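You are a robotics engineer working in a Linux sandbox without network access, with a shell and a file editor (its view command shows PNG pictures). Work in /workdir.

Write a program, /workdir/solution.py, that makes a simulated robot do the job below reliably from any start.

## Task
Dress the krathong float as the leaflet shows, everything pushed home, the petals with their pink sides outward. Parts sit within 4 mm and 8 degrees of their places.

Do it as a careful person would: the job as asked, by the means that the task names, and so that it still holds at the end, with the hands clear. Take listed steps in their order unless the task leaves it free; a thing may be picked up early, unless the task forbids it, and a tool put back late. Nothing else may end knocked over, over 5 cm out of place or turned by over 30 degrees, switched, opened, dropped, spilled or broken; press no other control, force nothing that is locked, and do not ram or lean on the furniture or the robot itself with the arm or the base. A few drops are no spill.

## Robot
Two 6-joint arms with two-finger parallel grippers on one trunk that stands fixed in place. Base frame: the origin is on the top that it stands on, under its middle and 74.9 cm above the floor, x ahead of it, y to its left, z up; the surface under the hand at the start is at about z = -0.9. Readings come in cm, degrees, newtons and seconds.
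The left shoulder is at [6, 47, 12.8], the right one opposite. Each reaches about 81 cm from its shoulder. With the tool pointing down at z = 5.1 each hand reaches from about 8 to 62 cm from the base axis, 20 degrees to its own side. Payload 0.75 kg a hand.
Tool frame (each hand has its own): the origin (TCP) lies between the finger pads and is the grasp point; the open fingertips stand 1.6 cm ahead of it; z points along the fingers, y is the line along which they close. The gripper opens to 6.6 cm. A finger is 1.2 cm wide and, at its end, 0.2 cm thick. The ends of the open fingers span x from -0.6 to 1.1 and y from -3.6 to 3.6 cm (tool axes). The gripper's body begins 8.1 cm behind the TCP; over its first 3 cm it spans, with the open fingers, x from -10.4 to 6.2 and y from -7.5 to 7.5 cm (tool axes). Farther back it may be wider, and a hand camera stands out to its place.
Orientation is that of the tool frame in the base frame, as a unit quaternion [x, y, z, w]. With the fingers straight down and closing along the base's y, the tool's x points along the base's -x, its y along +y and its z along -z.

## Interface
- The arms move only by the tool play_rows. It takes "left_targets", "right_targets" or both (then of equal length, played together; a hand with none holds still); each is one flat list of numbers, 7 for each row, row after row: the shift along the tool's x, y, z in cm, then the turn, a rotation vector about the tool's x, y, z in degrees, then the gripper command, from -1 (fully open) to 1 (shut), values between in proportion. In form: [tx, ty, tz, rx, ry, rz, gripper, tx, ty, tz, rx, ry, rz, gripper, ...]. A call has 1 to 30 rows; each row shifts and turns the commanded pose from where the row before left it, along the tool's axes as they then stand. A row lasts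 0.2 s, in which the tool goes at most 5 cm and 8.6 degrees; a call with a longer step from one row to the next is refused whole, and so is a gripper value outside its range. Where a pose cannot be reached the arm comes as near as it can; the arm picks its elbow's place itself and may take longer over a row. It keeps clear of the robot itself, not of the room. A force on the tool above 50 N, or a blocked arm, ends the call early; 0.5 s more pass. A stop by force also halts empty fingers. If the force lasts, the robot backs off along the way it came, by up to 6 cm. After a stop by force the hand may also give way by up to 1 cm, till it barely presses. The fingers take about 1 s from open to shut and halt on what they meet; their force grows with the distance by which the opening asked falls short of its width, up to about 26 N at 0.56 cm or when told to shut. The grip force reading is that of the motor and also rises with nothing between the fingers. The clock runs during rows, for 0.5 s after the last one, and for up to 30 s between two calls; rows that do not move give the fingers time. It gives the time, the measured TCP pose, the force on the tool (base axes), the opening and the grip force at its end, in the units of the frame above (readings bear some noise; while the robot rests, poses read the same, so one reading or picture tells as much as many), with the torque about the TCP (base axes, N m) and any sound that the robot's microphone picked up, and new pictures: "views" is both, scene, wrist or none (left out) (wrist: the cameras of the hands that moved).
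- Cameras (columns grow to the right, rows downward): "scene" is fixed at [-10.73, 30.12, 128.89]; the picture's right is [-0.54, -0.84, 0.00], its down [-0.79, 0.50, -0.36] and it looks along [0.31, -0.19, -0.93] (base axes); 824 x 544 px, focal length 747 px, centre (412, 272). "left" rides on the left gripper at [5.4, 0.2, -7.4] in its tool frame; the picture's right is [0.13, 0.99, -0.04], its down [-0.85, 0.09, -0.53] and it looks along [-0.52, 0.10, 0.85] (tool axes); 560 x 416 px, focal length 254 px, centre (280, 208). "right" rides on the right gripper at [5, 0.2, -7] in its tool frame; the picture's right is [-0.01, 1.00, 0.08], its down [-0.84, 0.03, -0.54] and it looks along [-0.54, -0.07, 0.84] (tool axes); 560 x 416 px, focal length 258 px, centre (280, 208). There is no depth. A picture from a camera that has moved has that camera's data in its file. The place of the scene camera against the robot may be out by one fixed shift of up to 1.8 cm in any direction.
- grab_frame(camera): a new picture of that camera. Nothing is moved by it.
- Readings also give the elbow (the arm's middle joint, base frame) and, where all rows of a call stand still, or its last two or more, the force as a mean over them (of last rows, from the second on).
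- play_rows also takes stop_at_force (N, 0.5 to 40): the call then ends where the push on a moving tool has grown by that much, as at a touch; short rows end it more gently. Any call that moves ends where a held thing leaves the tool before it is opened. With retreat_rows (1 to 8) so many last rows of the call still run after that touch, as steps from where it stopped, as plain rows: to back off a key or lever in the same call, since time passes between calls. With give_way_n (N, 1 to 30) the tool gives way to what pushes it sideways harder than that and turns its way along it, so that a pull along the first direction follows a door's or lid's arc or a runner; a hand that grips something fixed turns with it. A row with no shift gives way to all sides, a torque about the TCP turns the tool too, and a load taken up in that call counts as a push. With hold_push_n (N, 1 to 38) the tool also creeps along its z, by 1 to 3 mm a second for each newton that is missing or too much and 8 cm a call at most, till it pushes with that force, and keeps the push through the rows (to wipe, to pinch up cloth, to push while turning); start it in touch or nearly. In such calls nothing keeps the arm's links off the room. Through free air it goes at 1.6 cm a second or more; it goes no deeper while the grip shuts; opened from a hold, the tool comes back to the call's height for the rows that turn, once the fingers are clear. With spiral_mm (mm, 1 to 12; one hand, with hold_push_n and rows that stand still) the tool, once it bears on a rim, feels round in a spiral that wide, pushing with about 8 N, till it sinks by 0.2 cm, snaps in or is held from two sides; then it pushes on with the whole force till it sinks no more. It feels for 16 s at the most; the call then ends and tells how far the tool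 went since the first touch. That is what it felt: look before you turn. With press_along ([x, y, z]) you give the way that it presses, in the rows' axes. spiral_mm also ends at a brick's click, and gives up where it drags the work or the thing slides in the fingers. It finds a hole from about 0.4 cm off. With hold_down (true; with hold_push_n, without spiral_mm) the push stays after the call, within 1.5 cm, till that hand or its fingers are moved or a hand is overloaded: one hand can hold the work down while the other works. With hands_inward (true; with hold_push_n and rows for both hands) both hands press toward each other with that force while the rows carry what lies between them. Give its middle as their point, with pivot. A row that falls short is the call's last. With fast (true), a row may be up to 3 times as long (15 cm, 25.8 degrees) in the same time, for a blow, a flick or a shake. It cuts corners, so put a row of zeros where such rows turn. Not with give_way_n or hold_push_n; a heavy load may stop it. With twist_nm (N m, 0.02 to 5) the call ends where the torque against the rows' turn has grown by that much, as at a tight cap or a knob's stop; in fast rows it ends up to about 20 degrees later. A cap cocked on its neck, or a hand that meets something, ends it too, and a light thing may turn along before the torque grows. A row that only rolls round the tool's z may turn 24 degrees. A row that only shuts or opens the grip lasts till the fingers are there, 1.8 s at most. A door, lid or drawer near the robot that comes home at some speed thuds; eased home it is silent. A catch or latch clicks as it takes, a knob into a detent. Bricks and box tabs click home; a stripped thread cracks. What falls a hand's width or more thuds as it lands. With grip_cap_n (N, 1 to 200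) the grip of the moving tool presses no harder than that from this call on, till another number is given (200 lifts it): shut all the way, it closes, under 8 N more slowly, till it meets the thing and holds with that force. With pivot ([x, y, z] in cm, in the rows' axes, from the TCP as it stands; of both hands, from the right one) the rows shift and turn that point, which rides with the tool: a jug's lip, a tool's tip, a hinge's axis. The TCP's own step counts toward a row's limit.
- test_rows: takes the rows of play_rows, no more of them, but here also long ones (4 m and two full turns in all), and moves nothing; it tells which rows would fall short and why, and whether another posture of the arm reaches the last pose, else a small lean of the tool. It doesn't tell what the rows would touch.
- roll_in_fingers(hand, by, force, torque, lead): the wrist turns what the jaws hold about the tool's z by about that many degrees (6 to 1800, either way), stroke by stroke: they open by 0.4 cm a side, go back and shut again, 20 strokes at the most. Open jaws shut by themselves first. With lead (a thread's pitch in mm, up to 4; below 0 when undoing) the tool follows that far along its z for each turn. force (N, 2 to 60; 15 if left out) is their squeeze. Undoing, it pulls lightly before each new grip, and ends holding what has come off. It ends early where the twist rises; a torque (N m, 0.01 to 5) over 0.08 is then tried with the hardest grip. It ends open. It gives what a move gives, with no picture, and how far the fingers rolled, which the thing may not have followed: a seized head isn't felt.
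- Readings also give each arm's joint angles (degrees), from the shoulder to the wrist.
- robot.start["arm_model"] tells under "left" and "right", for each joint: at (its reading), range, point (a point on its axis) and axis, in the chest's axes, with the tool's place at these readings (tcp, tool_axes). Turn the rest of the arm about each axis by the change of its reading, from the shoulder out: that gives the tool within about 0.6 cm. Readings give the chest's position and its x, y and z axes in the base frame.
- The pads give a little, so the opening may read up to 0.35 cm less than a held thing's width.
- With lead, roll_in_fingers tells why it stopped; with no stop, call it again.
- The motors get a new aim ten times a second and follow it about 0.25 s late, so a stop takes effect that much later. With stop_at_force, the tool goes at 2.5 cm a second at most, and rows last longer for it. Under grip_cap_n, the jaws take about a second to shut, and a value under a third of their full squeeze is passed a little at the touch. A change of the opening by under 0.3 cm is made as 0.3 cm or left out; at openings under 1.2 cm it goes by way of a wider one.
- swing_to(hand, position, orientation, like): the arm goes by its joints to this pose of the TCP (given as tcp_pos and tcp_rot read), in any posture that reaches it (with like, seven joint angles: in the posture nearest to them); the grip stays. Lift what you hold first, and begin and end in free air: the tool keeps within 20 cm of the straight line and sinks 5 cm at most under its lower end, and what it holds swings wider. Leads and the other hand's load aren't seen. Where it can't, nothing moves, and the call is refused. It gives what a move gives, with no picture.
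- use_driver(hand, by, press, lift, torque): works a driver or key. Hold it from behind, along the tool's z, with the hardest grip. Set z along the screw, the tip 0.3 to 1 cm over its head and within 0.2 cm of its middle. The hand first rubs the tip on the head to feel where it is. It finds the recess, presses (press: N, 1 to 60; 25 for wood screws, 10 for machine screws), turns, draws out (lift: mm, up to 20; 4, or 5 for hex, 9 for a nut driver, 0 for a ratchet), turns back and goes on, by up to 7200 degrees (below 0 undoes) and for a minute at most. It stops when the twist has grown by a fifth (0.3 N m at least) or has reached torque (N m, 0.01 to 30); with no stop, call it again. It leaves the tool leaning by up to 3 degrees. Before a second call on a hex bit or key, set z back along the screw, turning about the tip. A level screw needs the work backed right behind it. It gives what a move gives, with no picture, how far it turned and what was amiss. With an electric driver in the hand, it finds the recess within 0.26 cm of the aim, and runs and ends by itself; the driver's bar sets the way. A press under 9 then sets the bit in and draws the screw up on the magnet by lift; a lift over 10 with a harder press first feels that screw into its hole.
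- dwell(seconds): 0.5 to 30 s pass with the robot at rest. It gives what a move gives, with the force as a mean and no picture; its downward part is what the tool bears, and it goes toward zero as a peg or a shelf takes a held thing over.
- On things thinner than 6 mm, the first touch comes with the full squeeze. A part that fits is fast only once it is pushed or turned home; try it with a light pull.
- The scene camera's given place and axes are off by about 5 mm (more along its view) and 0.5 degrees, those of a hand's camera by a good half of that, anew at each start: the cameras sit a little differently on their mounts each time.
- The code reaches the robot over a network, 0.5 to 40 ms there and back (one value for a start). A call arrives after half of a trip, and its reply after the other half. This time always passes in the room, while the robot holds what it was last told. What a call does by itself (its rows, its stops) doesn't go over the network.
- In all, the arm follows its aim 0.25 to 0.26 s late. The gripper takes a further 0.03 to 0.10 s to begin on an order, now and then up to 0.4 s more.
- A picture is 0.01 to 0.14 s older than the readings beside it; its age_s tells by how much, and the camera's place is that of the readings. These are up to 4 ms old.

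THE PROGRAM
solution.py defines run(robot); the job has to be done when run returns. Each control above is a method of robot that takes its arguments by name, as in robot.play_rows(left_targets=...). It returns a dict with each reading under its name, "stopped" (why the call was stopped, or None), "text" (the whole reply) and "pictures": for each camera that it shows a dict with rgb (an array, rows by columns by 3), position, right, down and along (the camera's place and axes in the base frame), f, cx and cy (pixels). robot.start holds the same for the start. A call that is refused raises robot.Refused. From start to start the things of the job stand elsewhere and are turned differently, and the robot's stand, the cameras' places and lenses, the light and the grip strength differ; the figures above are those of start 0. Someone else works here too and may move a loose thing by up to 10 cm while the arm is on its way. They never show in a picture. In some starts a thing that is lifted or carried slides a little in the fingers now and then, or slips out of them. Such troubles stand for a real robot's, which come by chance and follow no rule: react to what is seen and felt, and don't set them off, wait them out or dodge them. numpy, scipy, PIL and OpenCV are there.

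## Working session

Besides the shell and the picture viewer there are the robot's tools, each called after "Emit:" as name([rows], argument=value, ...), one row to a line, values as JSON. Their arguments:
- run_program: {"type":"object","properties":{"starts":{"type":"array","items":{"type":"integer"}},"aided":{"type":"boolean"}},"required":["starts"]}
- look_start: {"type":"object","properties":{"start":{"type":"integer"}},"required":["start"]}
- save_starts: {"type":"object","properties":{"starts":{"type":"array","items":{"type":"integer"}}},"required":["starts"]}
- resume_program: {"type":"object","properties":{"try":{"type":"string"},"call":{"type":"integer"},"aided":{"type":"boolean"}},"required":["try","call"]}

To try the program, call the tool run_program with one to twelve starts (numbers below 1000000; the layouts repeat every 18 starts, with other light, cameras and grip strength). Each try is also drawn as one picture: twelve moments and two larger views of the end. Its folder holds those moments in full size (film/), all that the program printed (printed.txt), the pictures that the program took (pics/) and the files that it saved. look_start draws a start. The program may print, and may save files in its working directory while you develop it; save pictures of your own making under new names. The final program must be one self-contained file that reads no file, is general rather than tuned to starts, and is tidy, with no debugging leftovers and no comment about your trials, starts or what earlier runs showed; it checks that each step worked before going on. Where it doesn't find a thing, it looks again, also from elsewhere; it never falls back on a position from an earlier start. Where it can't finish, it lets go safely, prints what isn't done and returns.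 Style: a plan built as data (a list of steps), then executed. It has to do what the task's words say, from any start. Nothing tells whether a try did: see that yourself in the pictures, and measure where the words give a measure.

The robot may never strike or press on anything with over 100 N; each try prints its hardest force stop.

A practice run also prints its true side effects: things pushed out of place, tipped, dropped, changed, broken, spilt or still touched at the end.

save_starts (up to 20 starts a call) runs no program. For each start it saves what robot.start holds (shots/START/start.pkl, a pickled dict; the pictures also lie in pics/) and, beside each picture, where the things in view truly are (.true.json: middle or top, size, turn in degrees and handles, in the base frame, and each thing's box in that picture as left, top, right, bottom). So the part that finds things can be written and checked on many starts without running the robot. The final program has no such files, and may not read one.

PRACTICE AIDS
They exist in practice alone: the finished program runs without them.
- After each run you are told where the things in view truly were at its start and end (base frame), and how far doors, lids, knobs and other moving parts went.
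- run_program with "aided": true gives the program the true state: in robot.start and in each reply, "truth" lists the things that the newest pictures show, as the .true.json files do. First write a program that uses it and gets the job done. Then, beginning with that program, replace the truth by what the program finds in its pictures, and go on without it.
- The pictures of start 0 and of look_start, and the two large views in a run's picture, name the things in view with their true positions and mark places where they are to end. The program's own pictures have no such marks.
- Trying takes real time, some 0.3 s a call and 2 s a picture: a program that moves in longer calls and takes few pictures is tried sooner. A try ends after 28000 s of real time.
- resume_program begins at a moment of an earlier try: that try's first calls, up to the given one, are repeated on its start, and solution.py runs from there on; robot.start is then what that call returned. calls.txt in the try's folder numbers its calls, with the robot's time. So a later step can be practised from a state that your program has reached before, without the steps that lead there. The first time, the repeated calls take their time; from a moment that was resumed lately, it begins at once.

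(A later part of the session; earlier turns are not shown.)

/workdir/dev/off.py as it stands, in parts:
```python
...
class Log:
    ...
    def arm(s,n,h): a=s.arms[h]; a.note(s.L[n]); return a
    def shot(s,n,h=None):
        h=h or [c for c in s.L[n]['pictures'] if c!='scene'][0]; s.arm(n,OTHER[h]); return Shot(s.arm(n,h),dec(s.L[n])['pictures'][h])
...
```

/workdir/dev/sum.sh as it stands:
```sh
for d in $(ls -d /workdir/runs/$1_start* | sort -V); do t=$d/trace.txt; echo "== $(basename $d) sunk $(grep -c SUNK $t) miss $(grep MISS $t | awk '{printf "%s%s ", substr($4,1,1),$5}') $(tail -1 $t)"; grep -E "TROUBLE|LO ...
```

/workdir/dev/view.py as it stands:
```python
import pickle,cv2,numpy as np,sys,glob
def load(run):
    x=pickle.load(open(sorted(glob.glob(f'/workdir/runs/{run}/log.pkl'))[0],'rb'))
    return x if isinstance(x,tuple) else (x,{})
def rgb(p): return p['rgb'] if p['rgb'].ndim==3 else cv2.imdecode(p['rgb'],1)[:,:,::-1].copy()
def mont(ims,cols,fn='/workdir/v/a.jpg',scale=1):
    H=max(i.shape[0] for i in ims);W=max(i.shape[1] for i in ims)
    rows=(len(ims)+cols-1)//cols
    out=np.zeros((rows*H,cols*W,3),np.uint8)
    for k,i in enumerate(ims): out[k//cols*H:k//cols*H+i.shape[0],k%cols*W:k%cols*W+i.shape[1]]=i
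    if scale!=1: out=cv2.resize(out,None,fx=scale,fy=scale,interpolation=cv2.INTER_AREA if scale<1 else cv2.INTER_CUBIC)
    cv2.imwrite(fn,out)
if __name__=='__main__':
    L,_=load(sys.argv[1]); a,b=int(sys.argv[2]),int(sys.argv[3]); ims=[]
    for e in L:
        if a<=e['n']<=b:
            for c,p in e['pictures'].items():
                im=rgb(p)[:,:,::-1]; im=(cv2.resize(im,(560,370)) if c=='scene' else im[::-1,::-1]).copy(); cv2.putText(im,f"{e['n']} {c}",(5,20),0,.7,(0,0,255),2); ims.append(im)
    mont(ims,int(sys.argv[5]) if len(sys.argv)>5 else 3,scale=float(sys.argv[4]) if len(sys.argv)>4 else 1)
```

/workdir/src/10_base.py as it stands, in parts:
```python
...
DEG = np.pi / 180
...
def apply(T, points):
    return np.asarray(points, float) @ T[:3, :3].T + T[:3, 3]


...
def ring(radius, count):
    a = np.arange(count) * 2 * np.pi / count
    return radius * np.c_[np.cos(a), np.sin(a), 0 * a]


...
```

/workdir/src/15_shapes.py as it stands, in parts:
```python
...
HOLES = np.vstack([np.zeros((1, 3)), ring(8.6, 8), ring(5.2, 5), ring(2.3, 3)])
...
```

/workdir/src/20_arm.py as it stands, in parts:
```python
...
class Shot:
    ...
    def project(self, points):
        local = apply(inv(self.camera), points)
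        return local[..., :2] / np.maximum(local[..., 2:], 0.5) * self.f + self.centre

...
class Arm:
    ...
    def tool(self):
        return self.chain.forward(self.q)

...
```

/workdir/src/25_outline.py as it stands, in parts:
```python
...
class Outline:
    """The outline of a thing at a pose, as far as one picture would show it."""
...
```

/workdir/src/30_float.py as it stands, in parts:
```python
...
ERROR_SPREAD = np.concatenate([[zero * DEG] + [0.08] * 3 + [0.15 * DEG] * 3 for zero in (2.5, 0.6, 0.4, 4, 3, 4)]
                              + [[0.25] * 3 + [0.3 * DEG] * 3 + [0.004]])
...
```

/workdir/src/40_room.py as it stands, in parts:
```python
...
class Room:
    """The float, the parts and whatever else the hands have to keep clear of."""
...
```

Emit:
run_program(starts=[15,1006,1019,1020,1021,1024,1041,1045,1053,1055,1056,1059])

```text
start 15: the program ran to its end; ended at 1634 s after 1294 calls; force stops 0; side effects: none; picture: runs/023_start15/film.png
truly, at the start (base frame, cm): banana trunk float middle [39.9, -7.0, 1.1], turned -89.0 degrees; marigold middle [28.4, -27.0, 2.2], turned 102.0 degrees; marigold middle [29.3, -33.9, 2.2], turned 142.0 degrees; marigold middle [30.1, -40.8, 2.2], turned 110.0 degrees; marigold middle [35.3, -29.4, 2.2], turned -148.0 degrees; marigold middle [36.2, -36.8, 2.2], turned 158.0 degrees; folded leaf petal middle [19.2, 28.2, 4.5], turned -86.0 degrees; folded leaf petal middle [19.8, 17.9, 4.5], turned -86.0 degrees; folded leaf petal middle [26.2, 28.6, 4.5], turned -86.0 degrees; folded leaf petal middle [26.9, 18.4, 4.5], turned -86.0 degrees; folded leaf petal middle [33.3, 29.1, 4.5], turned -86.0 degrees; folded leaf petal middle [33.9, 18.9, 4.5], turned -86.0 degrees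; folded leaf petal middle [40.3, 29.5, 4.5], turned -86.0 degrees; folded leaf petal middle [41.0, 19.3, 4.5], turned -87.0 degrees; yellow candle middle [42.7, -32.3, 4.7], turned -176.0 degrees; incense stick middle [48.5, -24.0, 7.6], turned -83.0 degrees
truly, at the end (base frame, cm): banana trunk float middle [39.9, -6.9, 1.1], turned -89.0 degrees; marigold middle [41.3, -2.2, 3.5], turned 29.0 degrees; marigold middle [36.0, -9.8, 3.5], turned 84.0 degrees; marigold middle [44.8, -6.8, 3.5], turned 101.0 degrees; marigold middle [35.9, -4.1, 3.5], turned -62.0 degrees; marigold middle [41.5, -11.5, 3.5], turned 141.0 degrees; folded leaf petal middle [19.0, 28.1, 4.5], turned -86.0 degrees; folded leaf petal middle [19.6, 17.9, 4.5], turned -86.0 degrees; folded leaf petal middle [26.0, 28.5, 4.5], turned -86.0 degrees; folded leaf petal middle [26.7, 18.3, 4.5], turned -86.0 degrees; folded leaf petal middle [33.1, 29.0, 4.5], turned -86.0 degrees; folded leaf petal middle [33.8, 18.8, 4.5], turned -86.0 degrees; folded leaf petal middle [28.5, -3.9, 0.0], turned -55.0 degrees; folded leaf petal middle [40.8, 19.3, 4.5], turned -86.0 degrees; yellow candle middle [41.7, -32.5, 4.7], turned -175.0 degrees; incense stick middle [47.5, -24.1, 7.6], turned -83.0 degrees
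Not done, since the petal won't go home. The float lacks: candle, petal, petal, petal, petal, petal, petal, petal, petal, incense, incense, incense.

start 1006: the program ran to its end; ended at 1893 s after 1209 calls; force stops 0; side effects: none; picture: runs/023_start1006/film.png
truly, at the start (base frame, cm): banana trunk float middle [40.6, -1.5, 1.9], turned -98.0 degrees; marigold middle [24.8, -18.8, 3.2], turned -109.0 degrees; marigold middle [24.2, -26.1, 3.2], turned 22.0 degrees; marigold middle [23.6, -33.4, 3.2], turned -153.0 degrees; marigold middle [31.3, -22.8, 3.2], turned -82.0 degrees; marigold middle [30.7, -30.6, 3.2], turned 134.0 degrees; folded leaf petal middle [27.5, 36.4, 5.5], turned -94.0 degrees; folded leaf petal middle [26.7, 25.6, 5.5], turned -94.0 degrees; folded leaf petal middle [34.9, 35.8, 5.5], turned -94.0 degrees; folded leaf petal middle [34.1, 25.1, 5.5], turned -94.0 degrees; folded leaf petal middle [42.3, 35.3, 5.5], turned -94.0 degrees; folded leaf petal middle [41.5, 24.6, 5.5], turned -94.0 degrees; folded leaf petal middle [48.9, 24.0, 5.5], turned -94.0 degrees; yellow candle middle [38.3, -27.3, 5.7], turned 106.0 degrees; incense stick middle [46.1, -20.0, 8.8], turned -95.0 degrees; incense stick middle [45.6, -27.7, 8.8], turned -95.0 degrees
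truly, at the end (base frame, cm): banana trunk float middle [41.2, 6.2, 1.9], turned -97.0 degrees; marigold middle [43.3, 10.8, 4.5], turned -38.0 degrees; marigold middle [36.8, 3.7, 4.5], turned -14.0 degrees; marigold middle [46.2, 5.6, 4.5], turned -34.0 degrees; marigold middle [37.4, 9.7, 4.5], turned 35.0 degrees; marigold middle [42.2, 1.2, 4.5], turned -167.0 degrees; folded leaf petal middle [47.6, 11.2, 6.9], turned 128.0 degrees; folded leaf petal middle [32.5, 7.3, 6.9], turned -97.0 degrees; folded leaf petal middle [49.9, 5.2, 6.9], turned 83.0 degrees; folded leaf petal middle [34.8, 1.2, 6.9], turned -52.0 degrees; folded leaf petal middle [42.2, 15.0, 6.9], turned 173.0 degrees; folded leaf petal middle [36.2, 12.6, 6.9], turned -141.0 degrees; folded leaf petal middle [46.2, -0.1, 6.9], turned 38.0 degrees; folded leaf petal middle [40.2, -2.5, 6.9], turned -7.0 degrees; yellow candle middle [41.2, 6.2, 7.1], turned 172.0 degrees; incense stick middle [40.1, 4.6, 10.2], turned -74.0 degrees
The krathong is dressed.

start 1019: the program ran to its end; ended at 1728 s after 1170 calls; force stops 0; side effects: none; picture: runs/023_start1019/film.png
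truly, at the start (base frame, cm): banana trunk float middle [35.4, -6.7, 1.1], turned -97.0 degrees; marigold middle [22.7, -24.0, 2.4], turned 67.0 degrees; marigold middle [22.2, -31.3, 2.4], turned -26.0 degrees; marigold middle [21.6, -38.6, 2.4], turned -93.0 degrees; marigold middle [29.3, -27.9, 2.4], turned -177.0 degrees; marigold middle [28.6, -35.7, 2.4], turned -140.0 degrees; folded leaf petal middle [24.9, 29.9, 4.7], turned -91.0 degrees; folded leaf petal middle [24.7, 19.2, 4.7], turned -91.0 degrees; folded leaf petal middle [32.3, 29.8, 4.7], turned -91.0 degrees; folded leaf petal middle [32.1, 19.1, 4.7], turned -91.0 degrees; folded leaf petal middle [39.7, 29.7, 4.7], turned -91.0 degrees; folded leaf petal middle [39.5, 19.0, 4.7], turned -91.0 degrees; folded leaf petal middle [47.1, 29.6, 4.7], turned -91.0 degrees; folded leaf petal middle [46.9, 18.8, 4.7], turned -91.0 degrees; yellow candle middle [36.2, -32.4, 4.9], turned 168.0 degrees; incense stick middle [44.4, -25.3, 8.0], turned -95.0 degrees
truly, at the end (base frame, cm): banana trunk float middle [35.2, -6.3, 1.1], turned -97.0 degrees; marigold middle [30.8, -8.7, 3.7], turned 66.0 degrees; marigold middle [40.2, -7.0, 3.7], turned -31.0 degrees; marigold middle [36.1, -11.3, 3.7], turned 171.0 degrees; marigold middle [31.5, -2.9, 3.7], turned -137.0 degrees; marigold middle [37.4, -1.8, 3.7], turned -76.0 degrees; folded leaf petal middle [26.5, -5.2, 6.1], turned -96.0 degrees; folded leaf petal middle [40.1, -12.7, 6.1], turned 38.0 degrees; folded leaf petal middle [43.9, -7.5, 6.1], turned 82.0 degrees; folded leaf petal middle [34.1, -15.0, 6.1], turned -7.0 degrees; folded leaf petal middle [41.6, -1.4, 6.1], turned 127.0 degrees; folded leaf petal middle [30.3, 0.1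, 6.1], turned -143.0 degrees; folded leaf petal middle [36.3, 2.3, 6.1], turned 173.0 degrees; folded leaf petal middle [28.8, -11.3, 6.1], turned -53.0 degrees; yellow candle middle [35.2, -6.4, 6.2], turned -164.0 degrees; incense stick middle [33.8, -8.2, 9.4], turned -66.0 degrees
The krathong is dressed.

start 1020: the program ran to its end; ended at 1914 s after 1318 calls; force stops 0; side effects: none; picture: runs/023_start1020/film.png
truly, at the start (base frame, cm): banana trunk float middle [36.4, -3.2, 1.6], turned -89.0 degrees; marigold middle [22.8, -23.0, 2.8], turned 106.0 degrees; marigold middle [22.4, -30.3, 2.8], turned -26.0 degrees; marigold middle [29.4, -26.7, 2.8], turned 25.0 degrees; marigold middle [29.0, -34.4, 2.8], turned 21.0 degrees; folded leaf petal middle [24.2, 33.0, 5.1], turned -93.0 degrees; folded leaf petal middle [23.6, 22.4, 5.1], turned -93.0 degrees; folded leaf petal middle [31.5, 32.6, 5.1], turned -93.0 degrees; folded leaf petal middle [30.9, 22.0, 5.1], turned -93.0 degrees; folded leaf petal middle [38.9, 32.2, 5.1], turned -93.0 degrees; folded leaf petal middle [38.2, 21.6, 5.1], turned -93.0 degrees; folded leaf petal middle [46.2, 31.7, 5.1], turned -93.0 degrees; folded leaf petal middle [45.6, 21.1, 5.1], turned -94.0 degrees; yellow candle middle [36.4, -30.9, 5.3], turned -13.0 degrees; incense stick middle [44.1, -23.8, 8.4], turned -93.0 degrees; incense stick middle [43.7, -31.1, 8.4], turned -93.0 degrees
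truly, at the end (base frame, cm): banana trunk float middle [37.4, -5.8, 1.6], turned -90.0 degrees; marigold middle [38.7, -10.3, 5.0], turned 45.0 degrees; marigold middle [33.3, -2.9, 4.1], turned -71.0 degrees; marigold middle [33.4, -8.7, 4.1], turned -166.0 degrees; marigold middle [38.8, -1.0, 4.1], turned 80.0 degrees; marigold middle [42.3, -5.8, 4.1], turned 86.0 degrees; folded leaf petal middle [28.7, -5.8, 6.5], turned -89.0 degrees; folded leaf petal middle [31.6, -0.2, 6.5], turned -134.0 degrees; folded leaf petal middle [31.7, -11.5, 6.5], turned -44.0 degrees; folded leaf petal middle [43.0, -0.1, 6.5], turned 136.0 degrees; folded leaf petal middle [37.3, 2.8, 6.5], turned -180.0 degrees; folded leaf petal middle [46.0, -5.8, 6.5], turned 91.0 degrees; folded leaf petal middle [37.4, -14.5, 6.5], turned 0.0 degrees; folded leaf petal middle [43.1, -11.4, 6.5], turned 46.0 degrees; yellow candle middle [37.4, -5.8, 6.7], turned 53.0 degrees; incense stick middle [36.0, -7.7, 9.7], turned -68.0 degrees
The krathong is dressed.

start 1021: the program ran to its end; ended at 1581 s after 1092 calls; force stops 0; side effects: none; picture: runs/023_start1021/film.png
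truly, at the start (base frame, cm): banana trunk float middle [39.8, -2.3, 1.3], turned -88.0 degrees; marigold middle [28.2, -23.3, 2.5], turned -176.0 degrees; marigold middle [28.7, -30.3, 2.5], turned 28.0 degrees; marigold middle [29.2, -37.3, 2.5], turned -177.0 degrees; marigold middle [34.9, -26.1, 2.5], turned 103.0 degrees; marigold middle [35.5, -33.5, 2.5], turned 131.0 degrees; folded leaf petal middle [21.7, 33.2, 4.7], turned -89.0 degrees; folded leaf petal middle [22.0, 22.9, 4.7], turned -89.0 degrees; folded leaf petal middle [28.8, 33.3, 4.7], turned -89.0 degrees; folded leaf petal middle [29.1, 23.1, 4.7], turned -89.0 degrees; folded leaf petal middle [35.9, 33.5, 4.7], turned -89.0 degrees; folded leaf petal middle [36.2, 23.2, 4.7], turned -89.0 degrees; folded leaf petal middle [43.0, 33.7, 4.7], turned -88.0 degrees; folded leaf petal middle [43.3, 23.4, 4.7], turned -89.0 degrees; yellow candle middle [42.2, -29.3, 4.9], turned -155.0 degrees; incense stick middle [48.8, -21.4, 7.9], turned -86.0 degrees
truly, at the end (base frame, cm): banana trunk float middle [40.1, -2.5, 1.3], turned -88.0 degrees; marigold middle [36.3, -5.5, 3.8], turned 155.0 degrees; marigold middle [41.8, -7.0, 3.8], turned 3.0 degrees; marigold middle [45.0, -2.3, 3.8], turned -178.0 degrees; marigold middle [36.1, 0.2, 3.8], turned 144.0 degrees; marigold middle [41.5, 2.2, 3.8], turned 125.0 degrees; folded leaf petal middle [39.8, 6.0, 6.1], turned -178.0 degrees; folded leaf petal middle [34.4, 2.8, 6.1], turned -133.0 degrees; folded leaf petal middle [45.3, 3.2, 6.1], turned 137.0 degrees; folded leaf petal middle [48.5, -2.1, 6.1], turned 92.0 degrees; folded leaf petal middle [31.7, -2.8, 6.1], turned -88.0 degrees; folded leaf petal middle [34.9, -8.2,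 6.1], turned -43.0 degrees; folded leaf petal middle [40.5, -10.9, 6.1], turned 2.0 degrees; folded leaf petal middle [45.8, -7.7, 6.1], turned 47.0 degrees; yellow candle middle [40.1, -2.5, 6.2], turned -64.0 degrees; incense stick middle [38.9, -4.6, 9.2], turned -59.0 degrees
The krathong is dressed.

start 1024: the program ran to its end; ended at 1840 s after 1294 calls; force stops 0; side effects: none; picture: runs/023_start1024/film.png
truly, at the start (base frame, cm): banana trunk float middle [40.6, -1.5, 1.9], turned -98.0 degrees; marigold middle [24.8, -18.8, 3.2], turned -109.0 degrees; marigold middle [24.2, -26.1, 3.2], turned 22.0 degrees; marigold middle [23.6, -33.4, 3.2], turned -153.0 degrees; marigold middle [31.3, -22.8, 3.2], turned -82.0 degrees; marigold middle [30.7, -30.6, 3.2], turned 134.0 degrees; folded leaf petal middle [27.5, 36.4, 5.5], turned -94.0 degrees; folded leaf petal middle [26.7, 25.6, 5.5], turned -94.0 degrees; folded leaf petal middle [34.9, 35.8, 5.5], turned -94.0 degrees; folded leaf petal middle [34.1, 25.1, 5.5], turned -94.0 degrees; folded leaf petal middle [42.3, 35.3, 5.5], turned -94.0 degrees; folded leaf petal middle [41.5, 24.6, 5.5], turned -94.0 degrees; folded leaf petal middle [49.7, 34.8, 5.5], turned -94.0 degrees; folded leaf petal middle [48.9, 24.0, 5.5], turned -94.0 degrees; yellow candle middle [38.3, -27.3, 5.7], turned 106.0 degrees; incense stick middle [46.1, -20.2, 8.8], turned -95.0 degrees
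truly, at the end (base frame, cm): banana trunk float middle [40.5, -1.8, 1.9], turned -97.0 degrees; marigold middle [42.6, 2.8, 4.5], turned -13.0 degrees; marigold middle [36.0, -4.2, 4.5], turned -14.0 degrees; marigold middle [45.5, -2.4, 4.5], turned 140.0 degrees; marigold middle [41.4, -6.8, 4.5], turned -36.0 degrees; marigold middle [36.8, 1.7, 4.5], turned 175.0 degrees; folded leaf petal middle [41.6, 6.9, 6.9], turned 173.0 degrees; folded leaf petal middle [49.2, -2.9, 6.9], turned 83.0 degrees; folded leaf petal middle [35.5, 4.6, 6.9], turned -142.0 degrees; folded leaf petal middle [39.4, -10.5, 6.9], turned -6.0 degrees; folded leaf petal middle [46.9, 3.2, 6.9], turned 127.0 degrees; folded leaf petal middle [31.8, -0.7, 6.9], turned -97.0 degrees; folded leaf petal middle [45.4, -8.2, 6.9], turned 38.0 degrees; folded leaf petal middle [34.1, -6.7, 6.9], turned -53.0 degrees; yellow candle middle [40.5, -1.8, 7.1], turned 132.0 degrees; incense stick middle [38.9, -3.8, 10.2], turned -77.0 degrees
The krathong is dressed.

start 1041: the program ran to its end; ended at 1871 s after 1292 calls; force stops 0; side effects: none; picture: runs/023_start1041/film.png
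truly, at the start (base frame, cm): banana trunk float middle [39.9, -7.0, 1.1], turned -89.0 degrees; marigold middle [28.4, -27.0, 2.2], turned 102.0 degrees; marigold middle [29.3, -33.9, 2.2], turned 142.0 degrees; marigold middle [30.1, -40.8, 2.2], turned 110.0 degrees; marigold middle [35.3, -29.4, 2.2], turned -148.0 degrees; marigold middle [36.2, -36.8, 2.2], turned 158.0 degrees; folded leaf petal middle [19.2, 28.2, 4.5], turned -86.0 degrees; folded leaf petal middle [19.8, 17.9, 4.5], turned -86.0 degrees; folded leaf petal middle [26.2, 28.6, 4.5], turned -86.0 degrees; folded leaf petal middle [26.9, 18.4, 4.5], turned -86.0 degrees; folded leaf petal middle [33.3, 29.1, 4.5], turned -86.0 degrees; folded leaf petal middle [33.9, 18.9, 4.5], turned -86.0 degrees; folded leaf petal middle [40.3, 29.5, 4.5], turned -86.0 degrees; folded leaf petal middle [41.0, 19.3, 4.5], turned -86.0 degrees; yellow candle middle [42.7, -32.3, 4.7], turned -176.0 degrees; incense stick middle [48.6, -23.8, 7.6], turned -83.0 degrees
truly, at the end (base frame, cm): banana trunk float middle [39.4, -7.3, 1.1], turned -91.0 degrees; marigold middle [40.9, -2.7, 3.5], turned 29.0 degrees; marigold middle [40.8, -11.9, 3.5], turned 138.0 degrees; marigold middle [44.2, -7.4, 3.5], turned 92.0 degrees; marigold middle [35.4, -10.0, 3.5], turned -128.0 degrees; marigold middle [35.5, -4.4, 3.5], turned 150.0 degrees; folded leaf petal middle [33.9, -1.7, 5.8], turned -136.0 degrees; folded leaf petal middle [39.4, 1.0, 5.8], turned 179.0 degrees; folded leaf petal middle [47.6, -7.4, 5.8], turned 89.0 degrees; folded leaf petal middle [44.9, -1.9, 5.8], turned 134.0 degrees; folded leaf petal middle [44.7, -12.9, 5.8], turned 44.0 degrees; folded leaf petal middle [31.1, -7.2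, 5.8], turned -91.0 degrees; folded leaf petal middle [39.3, -15.5, 5.8], turned -3.0 degrees; folded leaf petal middle [33.8, -12.7, 5.8], turned -47.0 degrees; yellow candle middle [39.4, -7.3, 6.0], turned -149.0 degrees; incense stick middle [38.4, -8.9, 8.9], turned -66.0 degrees
The krathong is dressed.

start 1045: the program ran to its end; ended at 1580 s after 1070 calls; force stops 0; side effects: none; picture: runs/023_start1045/film.png
truly, at the start (base frame, cm): banana trunk float middle [37.0, 0.0, 1.6], turned -85.0 degrees; marigold middle [25.4, -18.5, 2.7], turned -32.0 degrees; marigold middle [25.5, -25.4, 2.7], turned 52.0 degrees; marigold middle [25.5, -32.3, 2.7], turned -103.0 degrees; marigold middle [31.9, -21.6, 2.7], turned -51.0 degrees; marigold middle [32.0, -29.0, 2.7], turned -31.0 degrees; folded leaf petal middle [22.0, 36.0, 5.0], turned -88.0 degrees; folded leaf petal middle [22.4, 25.8, 5.0], turned -88.0 degrees; folded leaf petal middle [29.0, 36.3, 5.0], turned -88.0 degrees; folded leaf petal middle [29.5, 26.1, 5.0], turned -88.0 degrees; folded leaf petal middle [36.0, 36.6, 5.0], turned -88.0 degrees; folded leaf petal middle [36.5, 26.4, 5.0], turned -88.0 degrees; folded leaf petal middle [43.0, 36.9, 5.0], turned -87.0 degrees; folded leaf petal middle [43.5, 26.7, 5.0], turned -88.0 degrees; yellow candle middle [38.8, -25.2, 5.1], turned 127.0 degrees; incense stick middle [45.5, -17.8, 8.1], turned -89.0 degrees
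truly, at the end (base frame, cm): banana trunk float middle [36.9, 0.2, 1.6], turned -85.0 degrees; marigold middle [37.9, 4.9, 4.0], turned -72.0 degrees; marigold middle [41.7, 0.7, 4.0], turned 15.0 degrees; marigold middle [32.8, 2.7, 4.0], turned -137.0 degrees; marigold middle [38.8, -4.2, 4.0], turned 2.0 degrees; marigold middle [33.3, -3.0, 4.0], turned -47.0 degrees; folded leaf petal middle [45.2, 1.0, 6.3], turned 95.0 degrees; folded leaf petal middle [28.6, -0.6, 6.3], turned -84.0 degrees; folded leaf petal middle [42.8, -4.7, 6.3], turned 50.0 degrees; folded leaf petal middle [37.7, -8.0, 6.3], turned 7.0 degrees; folded leaf petal middle [36.1, 8.5, 6.3], turned -175.0 degrees; folded leaf petal middle [31.0, 5.1, 6.3], turned -130.0 degrees; folded leaf petal middle [41.8, 6.1, 6.3], turned 140.0 degrees; folded leaf petal middle [32.0, -5.7, 6.3], turned -40.0 degrees; yellow candle middle [36.9, 0.2, 6.4], turned 171.0 degrees; incense stick middle [36.0, -1.7, 9.4], turned -82.0 degrees
The krathong is dressed.

start 1053: the program ran to its end; ended at 1573 s after 1049 calls; force stops 0; side effects: none; picture: runs/023_start1053/film.png
truly, at the start (base frame, cm): banana trunk float middle [36.7, -2.7, 1.8], turned -94.0 degrees; marigold middle [24.2, -22.5, 3.0], turned 151.0 degrees; marigold middle [23.9, -29.4, 3.0], turned 170.0 degrees; marigold middle [23.7, -36.4, 3.0], turned 142.0 degrees; marigold middle [30.5, -26.0, 3.0], turned -121.0 degrees; marigold middle [30.3, -33.4, 3.0], turned 104.0 degrees; folded leaf petal middle [25.3, 32.6, 5.2], turned -92.0 degrees; folded leaf petal middle [25.0, 22.5, 5.2], turned -92.0 degrees; folded leaf petal middle [32.4, 32.4, 5.2], turned -92.0 degrees; folded leaf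 petal middle [32.0, 22.2, 5.2], turned -92.0 degrees; folded leaf petal middle [39.4, 32.2, 5.2], turned -92.0 degrees; folded leaf petal middle [39.1, 22.0, 5.2], turned -92.0 degrees; folded leaf petal middle [46.4, 31.9, 5.2], turned -92.0 degrees; folded leaf petal middle [46.1, 21.7, 5.2], turned -92.0 degrees; yellow candle middle [37.4, -29.9, 5.4], turned -64.0 degrees; incense stick middle [44.4, -22.8, 8.3], turned -92.0 degrees
truly, at the end (base frame, cm): banana trunk float middle [36.6, -2.8, 1.8], turned -93.0 degrees; marigold middle [38.3, 1.7, 4.3], turned 113.0 degrees; marigold middle [32.5, -5.4, 4.3], turned 145.0 degrees; marigold middle [41.4, -3.1, 4.3], turned 127.0 degrees; marigold middle [37.8, -7.4, 4.3], turned -72.0 degrees; marigold middle [32.9, 0.2, 4.3], turned 157.0 degrees; folded leaf petal middle [31.4, 2.9, 6.5], turned -138.0 degrees; folded leaf petal middle [42.3, 2.3, 6.5], turned 132.0 degrees; folded leaf petal middle [37.0, 5.5, 6.5], turned 177.0 degrees; folded leaf petal middle [44.9, -3.2, 6.5], turned 87.0 degrees; folded leaf petal middle [41.7, -8.5, 6.5], turned 42.0 degrees; folded leaf petal middle [30.9, -7.9, 6.5], turned -48.0 degrees; folded leaf petal middle [36.1, -11.1, 6.5], turned -3.0 degrees; folded leaf petal middle [28.3, -2.3, 6.5], turned -93.0 degrees; yellow candle middle [36.6, -2.8, 6.7], turned -13.0 degrees; incense stick middle [35.3, -4.4, 9.6], turned -76.0 degrees
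The krathong is dressed.

start 1055: the program ran to its end; ended at 770 s after 451 calls; force stops 0; side effects: none; picture: runs/023_start1055/film.png
truly, at the start (base frame, cm): banana trunk float middle [35.4, -6.7, 1.1], turned -97.0 degrees; marigold middle [22.7, -24.0, 2.4], turned 67.0 degrees; marigold middle [22.2, -31.3, 2.4], turned -26.0 degrees; marigold middle [21.6, -38.6, 2.4], turned -93.0 degrees; marigold middle [29.3, -27.9, 2.4], turned -177.0 degrees; marigold middle [28.6, -35.7, 2.4], turned -140.0 degrees; folded leaf petal middle [24.9, 29.9, 4.7], turned -91.0 degrees; folded leaf petal middle [24.7, 19.2, 4.7], turned -91.0 degrees; folded leaf petal middle [32.3, 29.8, 4.7], turned -91.0 degrees; folded leaf petal middle [32.1, 19.1, 4.7], turned -91.0 degrees; folded leaf petal middle [39.7, 29.7, 4.7], turned -91.0 degrees; folded leaf petal middle [39.5, 19.0, 4.7], turned -91.0 degrees; folded leaf petal middle [47.1, 29.6, 4.7], turned -91.0 degrees; folded leaf petal middle [46.9, 18.8, 4.7], turned -91.0 degrees; yellow candle middle [36.2, -32.4, 4.9], turned 168.0 degrees; incense stick middle [44.4, -25.3, 8.0], turned -95.0 degrees
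truly, at the end (base frame, cm): banana trunk float middle [29.3, -4.9, 1.1], turned -100.0 degrees; marigold middle [22.3, -24.3, 2.4], turned 67.0 degrees; marigold middle [21.8, -31.6, 2.4], turned -26.0 degrees; marigold middle [21.2, -38.9, 2.4], turned -92.0 degrees; marigold middle [16.4, -5.7, 0.8], turned -32.0 degrees; marigold middle [31.7, -0.4, 3.7], turned -77.0 degrees; folded leaf petal middle [24.7, 19.2, 4.7], turned -91.0 degrees; folded leaf petal middle [32.3, 29.8, 4.7], turned -91.0 degrees; folded leaf petal middle [32.1, 19.1, 4.7], turned -91.0 degrees; folded leaf petal middle [39.7, 29.7, 4.7], turned -91.0 degrees; folded leaf petal middle [39.5, 19.0, 4.7], turned -91.0 degrees; folded leaf petal middle [47.1, 29.6, 4.7], turned -91.0 degrees; folded leaf petal middle [46.9, 18.8, 4.7], turned -91.0 degrees; yellow candle middle [35.8, -32.7, 4.9], turned 169.0 degrees; incense stick middle [43.9, -25.7, 8.0], turned -94.0 degrees; incense stick middle [43.3, -33.4, 8.0], turned -94.0 degrees
Not done, since there is no way to set every marigold. The float lacks: candle, petal, petal, petal, petal, petal, petal, petal, petal, marigold, marigold, marigold, marigold, incense, incense, incense.

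start 1056: the program ran to its end; ended at 1577 s after 1036 calls; force stops 0; side effects: none; picture: runs/023_start1056/film.png
truly, at the start (base frame, cm): banana trunk float middle [36.4, -3.1, 1.6], turned -89.0 degrees; marigold middle [22.8, -23.0, 2.8], turned 106.0 degrees; marigold middle [22.4, -30.3, 2.8], turned -26.0 degrees; marigold middle [22.1, -37.5, 2.8], turned -89.0 degrees; marigold middle [29.4, -26.7, 2.8], turned 25.0 degrees; marigold middle [29.0, -34.4, 2.8], turned 21.0 degrees; folded leaf petal middle [24.2, 33.0, 5.1], turned -93.0 degrees; folded leaf petal middle [23.6, 22.4, 5.1], turned -93.0 degrees; folded leaf petal middle [31.5, 32.6, 5.1], turned -93.0 degrees; folded leaf petal middle [30.9, 22.0, 5.1], turned -93.0 degrees; folded leaf petal middle [38.8, 32.2, 5.1], turned -93.0 degrees; folded leaf petal middle [38.2, 21.6, 5.1], turned -93.0 degrees; folded leaf petal middle [46.2, 31.7, 5.1], turned -93.0 degrees; folded leaf petal middle [45.5, 21.1, 5.1], turned -94.0 degrees; yellow candle middle [36.4, -30.9, 5.3], turned -13.0 degrees; incense stick middle [43.8, -23.4, 8.4], turned -93.0 degrees
truly, at the end (base frame, cm): banana trunk float middle [36.2, -3.0, 1.6], turned -89.0 degrees; marigold middle [37.9, -7.7, 4.1], turned 63.0 degrees; marigold middle [41.2, -2.8, 4.1], turned -55.0 degrees; marigold middle [32.3, -6.0, 4.1], turned -170.0 degrees; marigold middle [37.7, 1.8, 4.1], turned 76.0 degrees; marigold middle [32.1, -0.1, 4.1], turned 74.0 degrees; folded leaf petal middle [41.8, 2.8, 6.5], turned 137.0 degrees; folded leaf petal middle [30.4, 2.6, 6.5], turned -133.0 degrees; folded leaf petal middle [27.6, -3.1, 6.5], turned -88.0 degrees; folded leaf petal middle [36.0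, 5.7, 6.5], turned -179.0 degrees; folded leaf petal middle [42.0, -8.5, 6.5], turned 46.0 degrees; folded leaf petal middle [44.9, -2.8, 6.5], turned 91.0 degrees; folded leaf petal middle [36.4, -11.6, 6.5], turned -1.0 degrees; folded leaf petal middle [30.7, -8.8, 6.5], turned -44.0 degrees; yellow candle middle [36.2, -3.0, 6.7], turned 14.0 degrees; incense stick middle [35.3, -5.1, 9.7], turned -67.0 degrees
The krathong is dressed.

start 1059: the program ran to its end; ended at 1725 s after 1161 calls; force stops 0; side effects: none; picture: runs/023_start1059/film.png
truly, at the start (base frame, cm): banana trunk float middle [39.9, -7.0, 1.1], turned -89.0 degrees; marigold middle [28.4, -27.0, 2.2], turned 102.0 degrees; marigold middle [29.3, -33.9, 2.2], turned 142.0 degrees; marigold middle [30.1, -40.8, 2.2], turned 110.0 degrees; marigold middle [35.3, -29.4, 2.2], turned -148.0 degrees; marigold middle [36.2, -36.8, 2.2], turned 158.0 degrees; folded leaf petal middle [19.2, 28.2, 4.5], turned -86.0 degrees; folded leaf petal middle [19.8, 17.9, 4.5], turned -86.0 degrees; folded leaf petal middle [26.2, 28.6, 4.5], turned -86.0 degrees; folded leaf petal middle [26.9, 18.4, 4.5], turned -86.0 degrees; folded leaf petal middle [33.3, 29.1, 4.5], turned -86.0 degrees; folded leaf petal middle [33.9, 18.9, 4.5], turned -86.0 degrees; folded leaf petal middle [40.3, 29.5, 4.5], turned -86.0 degrees; folded leaf petal middle [41.0, 19.3, 4.5], turned -87.0 degrees; yellow candle middle [42.7, -32.3, 4.7], turned -176.0 degrees; incense stick middle [48.8, -23.8, 7.6], turned -83.0 degrees
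truly, at the end (base frame, cm): banana trunk float middle [40.0, -6.9, 1.1], turned -90.0 degrees; marigold middle [41.5, -2.3, 3.5], turned 29.0 degrees; marigold middle [36.1, -9.7, 3.5], turned 60.0 degrees; marigold middle [44.9, -6.8, 3.5], turned 97.0 degrees; marigold middle [36.1, -4.1, 3.5], turned -65.0 degrees; marigold middle [41.5, -11.4, 3.5], turned 142.0 degrees; folded leaf petal middle [34.5, -1.4, 5.8], turned -135.0 degrees; folded leaf petal middle [34.6, -12.3, 5.8], turned -45.0 degrees; folded leaf petal middle [31.7, -7.0, 5.8], turned -90.0 degrees; folded leaf petal middle [39.9, 1.4, 5.8], turned -180.0 degrees; folded leaf petal middle [45.5, -12.4, 5.8], turned 45.0 degrees; folded leaf petal middle [45.5, -1.4, 5.8], turned 134.0 degrees; folded leaf petal middle [48.3, -6.8, 5.8], turned 90.0 degrees; folded leaf petal middle [40.1, -15.1, 5.8], turned 0.0 degrees; yellow candle middle [40.0, -6.9, 6.0], turned -148.0 degrees; incense stick middle [38.7, -8.6, 8.9], turned -65.0 degrees
The krathong is dressed.
```

```bash
cd /workdir && cp solution.py old/sol023.py; bash dev/sum.sh 023 8 | cut -c1-150
```

```text
== 023_start15 sunk 5 miss p5 p5 p5 p5 p5 p5 p5 p5 p5 p4 p4 p4 p4 p4 p4 p4 p4 p4 p5 p5 p5 p5 p5 p5 p5 p5 p5 p5 p5 p5 p5 p5 p5 p5 p5 p5  1294 1634 END 
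605 867 TROUBLE the petal won't go home
798 1095 TROUBLE the petal won't go home
1023 1337 TROUBLE the petal won't go home
1263 1597 TROUBLE the petal won't go home
== 023_start1006 sunk 20 miss  1209 1892 END 2935.42 97.46
72 204 TROUBLE the float has been moved
162 449 no view right -60 35 0 19
== 023_start1019 sunk 19 miss p2 p3  1170 1728 END 2972.21 80.32
== 023_start1020 sunk 19 miss p7 p7 p7 p8 p8 p8 p8 p8  1318 1913 END 3052.55 89.51
909 1333 TROUBLE the float is not where it was
== 023_start1021 sunk 19 miss  1092 1580 END 2743.84 72.05
== 023_start1024 sunk 21 miss p8 p6  1294 1840 END 3176.51 82.4
== 023_start1041 sunk 21 miss p5 p5  1292 1871 END 3110.6 85.31
== 023_start1045 sunk 19 miss  1070 1579 END 2488.75 75.8
== 023_start1053 sunk 19 miss p7  1049 1572 END 2324.57 73.29
== 023_start1055 sunk 1 miss m9 m9 m9 m9 m9 m9 m9 m9  451 770 END 987.88 64.47
320 560 TROUBLE the marigold won't go home
359 628 TROUBLE there is no way to set every marigold
393 682 TROUBLE there is no way to set every marigold
424 734 TROUBLE there is no way to set every marigold
== 023_start1056 sunk 19 miss p5  1036 1577 END 2386.49 75.39
== 023_start1059 sunk 21 miss p6  1161 1725 END 2835.31 76.75
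```

```bash
cd /workdir && grep -v creep runs/023_start15/trace.txt | awk '/part petal/{p=1} p' | head -42 | cut -c1-170; grep -E " cal |stage petal" runs/023_start15/trace.txt | cut -c1-300
```

```text
351 616 part petal None [0.02 0.08 0.03] [0.31 0.47 0.58] [0.47 0.34]
355 621 grip 0.74
362 626 STEP gauge
371 652 gauge petal [ 2.04 -0.11  4.22] [-0.64 -0.15  0.08] [ 2.29 -0.52  1.04] [0.45 0.62] 0.74 1
371 652 STEP insert
375 659 hover [-0.06 -0.01 -0.01] [0.37 0.62] 0.74
375 659 register [ 0  5 14 16  8  6  7] [-0.05  0.62  0.03 -0.03  0.03  0.04] 0.27
375 659 shift [0. 0.]
382 664 MISS petal 5 0 -0.17
396 678 gauge petal [ 2.02 -0.09  4.22] [ 0.01  0.02 -0.  ] [-0.51 -0.12 -0.48] [0.43 0.62] 0.74 1
400 685 hover [ 0.06  0.06 -0.01] [0.43 0.62] 0.74
400 685 register [ 0  5 14 16  8  6  7] [ 0.17  0.15  0.13 -0.01  0.01  0.05] 0.27
400 685 shift [0. 0.]
408 691 MISS petal 5 1 -0.16
419 700 hover [-0.03 -0.04 -0.01] [0.38 0.62] 0.74
419 700 register [ 5  0 14 16  8  6  7] [-0.22 -0.1   0.19 -0.04 -0.03 -0.03] 0.29
419 700 shift [-0.15  0.  ]
426 705 MISS petal 5 2 -0.17
437 714 hover [ 0.03 -0.   -0.03] [0.37 0.62] 0.74
437 714 register [ 5  0 14 16  8  6  7] [ 0.13 -0.04  0.11 -0.01  0.04  0.  ] 0.36
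437 714 shift [0.15 0.  ]
457 732 MISS petal 5 3 -0.19
470 745 gauge petal [ 2.02 -0.08  4.22] [-0.03  0.01  0.03] [-0.55 -0.43 -0.93] [0.44 0.62] 0.74 1
474 752 hover [-0.   -0.03 -0.  ] [0.39 0.62] 0.74
474 752 register [ 0  5 14 16  8  6  7] [-0.13  0.03  0.21 -0.04  0.04 -0.04] 0.34
474 752 shift [ 0.  -0.1]
492 768 MISS petal 5 4 -0.17
504 778 hover [-0.   -0.02  0.  ] [0.4  0.62] 0.74
504 778 register [ 5  0 14 16  8  7] [ 0.14  0.08 -0.1   0.02 -0.03  0.07] 0.31
504 778 shift [0.   0.15]
511 783 MISS petal 5 5 -0.22
522 792 hover [-0.    0.   -0.01] [0.37 0.62] 0.74
522 792 register [ 5  0 14 16  6  8  7] [-0.16 -0.04  0.17 -0.02 -0.03 -0.04] 0.24
522 792 shift [-0.2  0. ]
536 804 MISS petal 5 6 -0.18
549 817 gauge petal [ 2.06 -0.11  4.2 ] [ 0.04 -0.01 -0.01] [-0.39  0.08 -1.46] [0.42 0.63] 0.74 1
552 823 hover [ 0.01  0.01 -0.02] [0.38 0.63] 0.74
552 823 register [ 5  0 14 16  8  6  7] [-0.11  0.18 -0.13 -0.04  0.01 -0.06] 0.3
552 823 shift [0.2 0. ]
565 834 MISS petal 5 7 -0.23
575 842 hover [0.04 0.06 0.01] [0.45 0.63] 0.74
575 842 register [ 5  0 14 16  8  6  7] [ 0.15 -0.1   0.04  0.   -0.03  0.03] 0.31
44 107 cal [38.96 -6.88  3.  ] 0.99 92.78 0.14 16 [1.2, 2.1]
108 298 cal [39.22 -6.93  2.98] 1.19 93.04 0.32 33 [1.6, 2.0]
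108 298 stage petal 31.76 [('l', None, 5, 5.0, 35), ('r', 5, 8, 7.3, 14), ('l', None, 5, 5.0, 35), ('r', None, 6, 5.0, 35), ('r', 8, 1, 5.0, 35), ('r', 5, 7, 7.3, 19), ('l', None, 5, 5.0, 35), ('r', 5, 8, 7.3, 14), ('l', None, 5, 5.0, 35), ('l', None, 2, 5.0, 35), ('l', None, 4, 7.3, 19), ('l', None
614 890 stage petal 32.41 [('l', None, 4, 4.6, 35), ('l', None, 2, 5.0, 35), ('r', 4, 7, 7.3, 19), ('r', 7, 1, 5.0, 35), ('r', None, 6, 5.0, 35), ('l', None, 5, 7.3, 27), ('r', 5, 7, 7.3, 19), ('l', None, 5, 7.3, 27), ('r', 5, 8, 7.3, 14), ('l', None, 5, 7.3, 27), ('l', None, 4, 7.3, 19), ('l', None
807 1116 stage petal 32.49 [('l', None, 5, 4.6, 34), ('l', None, 2, 5.0, 35), ('r', 5, 7, 7.3, 19), ('r', 7, 1, 5.0, 35), ('r', None, 6, 5.0, 35), ('l', None, 5, 7.3, 27), ('r', 5, 7, 7.3, 19), ('l', None, 5, 7.3, 27), ('r', 5, 8, 7.3, 14), ('l', None, 5, 7.3, 27), ('l', None, 4, 7.3, 19), ('l', Non
1031 1359 stage petal 33.68 [('l', None, 5, 4.5, 34), ('r', 5, 7, 7.3, 19), ('l', None, 2, 5.0, 35), ('r', 7, 1, 5.0, 35), ('r', None, 6, 5.0, 35), ('l', None, 5, 7.3, 27), ('r', 5, 8, 7.3, 14), ('l', None, 5, 7.3, 27), ('r', 5, 7, 7.3, 19), ('l', None, 5, 7.3, 27), ('l', None, 4, 7.3, 19), ('l', No
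```

```bash
cd /workdir && cat dev/kk.py; python dev/kk.py 023_start15:370,371,375,400; grep -E "^3(7[5-9]|8[0-3]) " runs/023_start15/trace.txt | grep creep
```

```text
"""python dev/kk.py RUNDIR:n,n ..."""
exec(open('/workdir/dev/off.py').read())
N=dict(orange='marigold',green='petal',yellow='candle',purple='incense'); ims=[]
for spec in sys.argv[1:]:
    name,ns=spec.split(':'); lg=Log(name); ns=list(map(int,ns.split(',')))
    for t,shots,tint,T,floor in lg.ex['kept']:
        if any(n in ns for n,h in shots):
          for n,h in shots: ims.append(draw(lg.shot(n,h),Kind(N[tint],lg.L[n]['state']['s']).solids,T,size=330,pad=30,floor=floor,txt=f'{name[-3:]} {n} {t} {h}'))
mont(ims,5)
376 660 creep -0.64 [ 0.04 -0.01  2.34] [ 1.3 -2.   3.7] 0.74
377 660 creep -0.5 [0.07 0.03 1.84] [ 1.7 -2.6  4.8] 0.74
378 661 creep -0.5 [0.05 0.1  1.32] [ 1.7 -2.3  4.8] 0.74
379 662 creep -0.49 [0.04 0.07 0.84] [ 2.3 -1.6  4.3] 0.74
380 662 creep -0.49 [0.06 0.   0.38] [ 1.5 -2.6  4.3] 0.74
381 663 creep -0.35 [ 0.07 -0.12  0.16] [ 2.8 -2.7  7.7] 0.74
382 664 creep -0.35 [ 0.09 -0.19  0.17] [ 3.8 -3.  11.3] 0.74
383 665 creep 0.59 [ 0.01 -0.01 -0.  ] [ 0.2 -0.1  7.2] 0.74
```

View /workdir/v/a.jpg

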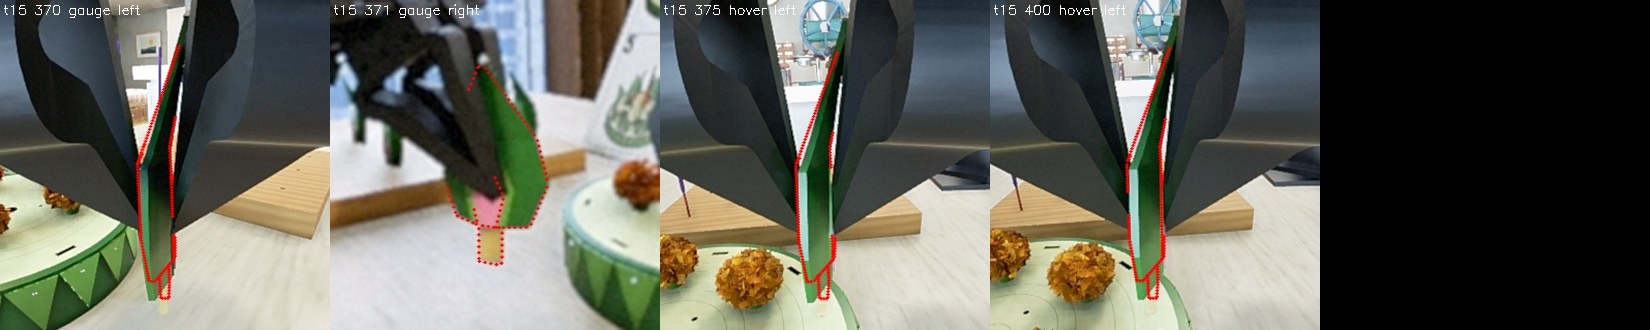

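```bash
cd /workdir && grep -E "sight|station" runs/023_start15/trace.txt | awk '{printf "%s ", $0; printf "; "}' | sed 's/sight //g' | cut -c1-1100; echo; cat > dev/d8.py <<'EOF'
exec(open('/workdir/dev/off.py').read())
lg=Log(sys.argv[1]); ims=[]
for n in map(int,sys.argv[2].split(',')):
    st=lg.L[n]['state']; sh=lg.shot(n); room=Room(st['top'],st['s']); im=sh.rgb[:,:,::-1].copy(); print(n,sh.arm.hand,sh.q/DEG,sh.tool[:3,3])
    for p in sh.project(apply(room.top,np.vstack([HOLES,ring(10,60)])*room.scale)): cv2.circle(im,tuple((p*16).astype(int).tolist()),20,(0,0,255),-1,cv2.LINE_AA,4)
    for k,P,h in st['parts']:
        o=Outline(sh,room.kinds[k].solids,P,spacing=5)
        if o.count:
            for p in sh.project(apply(P,o.points)): cv2.circle(im,tuple((p*16).astype(int).tolist()),12,(255,0,0),-1,cv2.LINE_AA,4)
    ims.append(im[::-1,::-1])
mont(ims,2)
for a in lg.arms.values(): print((a.errors/ERROR_SPREAD).round(1))
EOF
python dev/d8.py 023_start15 370,371
```

```text
8 12 left 17 ; 10 16 left 17 ; 12 20 left 15 ; 15 27 left 16 ; 17 32 left 17 ; 21 46 right 16 ; 23 51 right 17 ; 25 55 right 16 ; 27 60 right 14 ; 30 68 right 16 ; 32 72 right 15 ; 34 76 right 15 ; 36 82 right 15 ; 40 96 left 17 ; 42 101 left 15 ; 44 107 left 17 ; 64 168 STEP choose_stations ; 64 168 station left 2.22 [23.96 -6.88  8.29] ; 64 168 station right 2.13 [23.96 -9.88  8.29] ; 66 185 left 15 ; 69 196 left 15 ; 71 198 left 9 ; 73 205 left 16 ; 75 208 left 17 ; 77 214 left 17 ; 79 219 left 13 ; 81 224 left 16 ; 83 230 left 16 ; 85 233 left 16 ; 89 249 right 3 ; 91 254 right 9 ; 93 256 right 6 ; 95 263 right 15 ; 97 267 right 17 ; 99 271 right 8 ; 101 277 right 14 ; 103 283 right 11 ; 105 288 right 15 ; 107 292 right 11 ; 614 890 STEP choose_stations ; 807 1116 STEP choose_stations ; 1031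 1359 STEP choose_stations ; 1265 1598 station left 2.22 [24.28 -6.79  8.27] ; 

370 left [ 76.54  28.63  82.23 -22.09  40.98  44.82] [24.   -7.19  8.6 ]
371 right [ 66.79 -36.56 150.82  -2.3   17.94   5.  ] [ 17.54 -21.04  14.22]
[ 0.1 -0.  -0.3 -0.3  0.2 -1.6 -0.   0.3 -1.2  1.6 -0.3  0.3 -0.3 -0.   0.   0.3 -0.4  0.6 -0.1  0.1  0.3 -0.2  0.1 -0.1 -0.4 -0.2 -0.2 -0.3  0.5 -0.1  0.2  0.9  0.   0.  -0.  -0.3 -0.2  0.3 -0.2
 -0.1  0.  -0.  -1.   0.8  1.5  0.1 -0.1  0.1  0.5]
[-0.1  0.   0.3  0.3  1.   2.  -0.  -0.2  0.9  0.8  0.3 -0.2 -0.3 -0.   0.1  0.3  0.1  1.1 -0.1 -0.1  0.1  0.1  0.1 -0.2 -1.1  0.5 -0.5  0.2  0.9 -0.7 -0.   0.5 -0.   0.  -0.1 -0.9 -0.8 -0.1  0.6
  0.4  0.2  0.  -0.9  0.7 -1.7  0.3 -0.4 -0.1  0.2]
```

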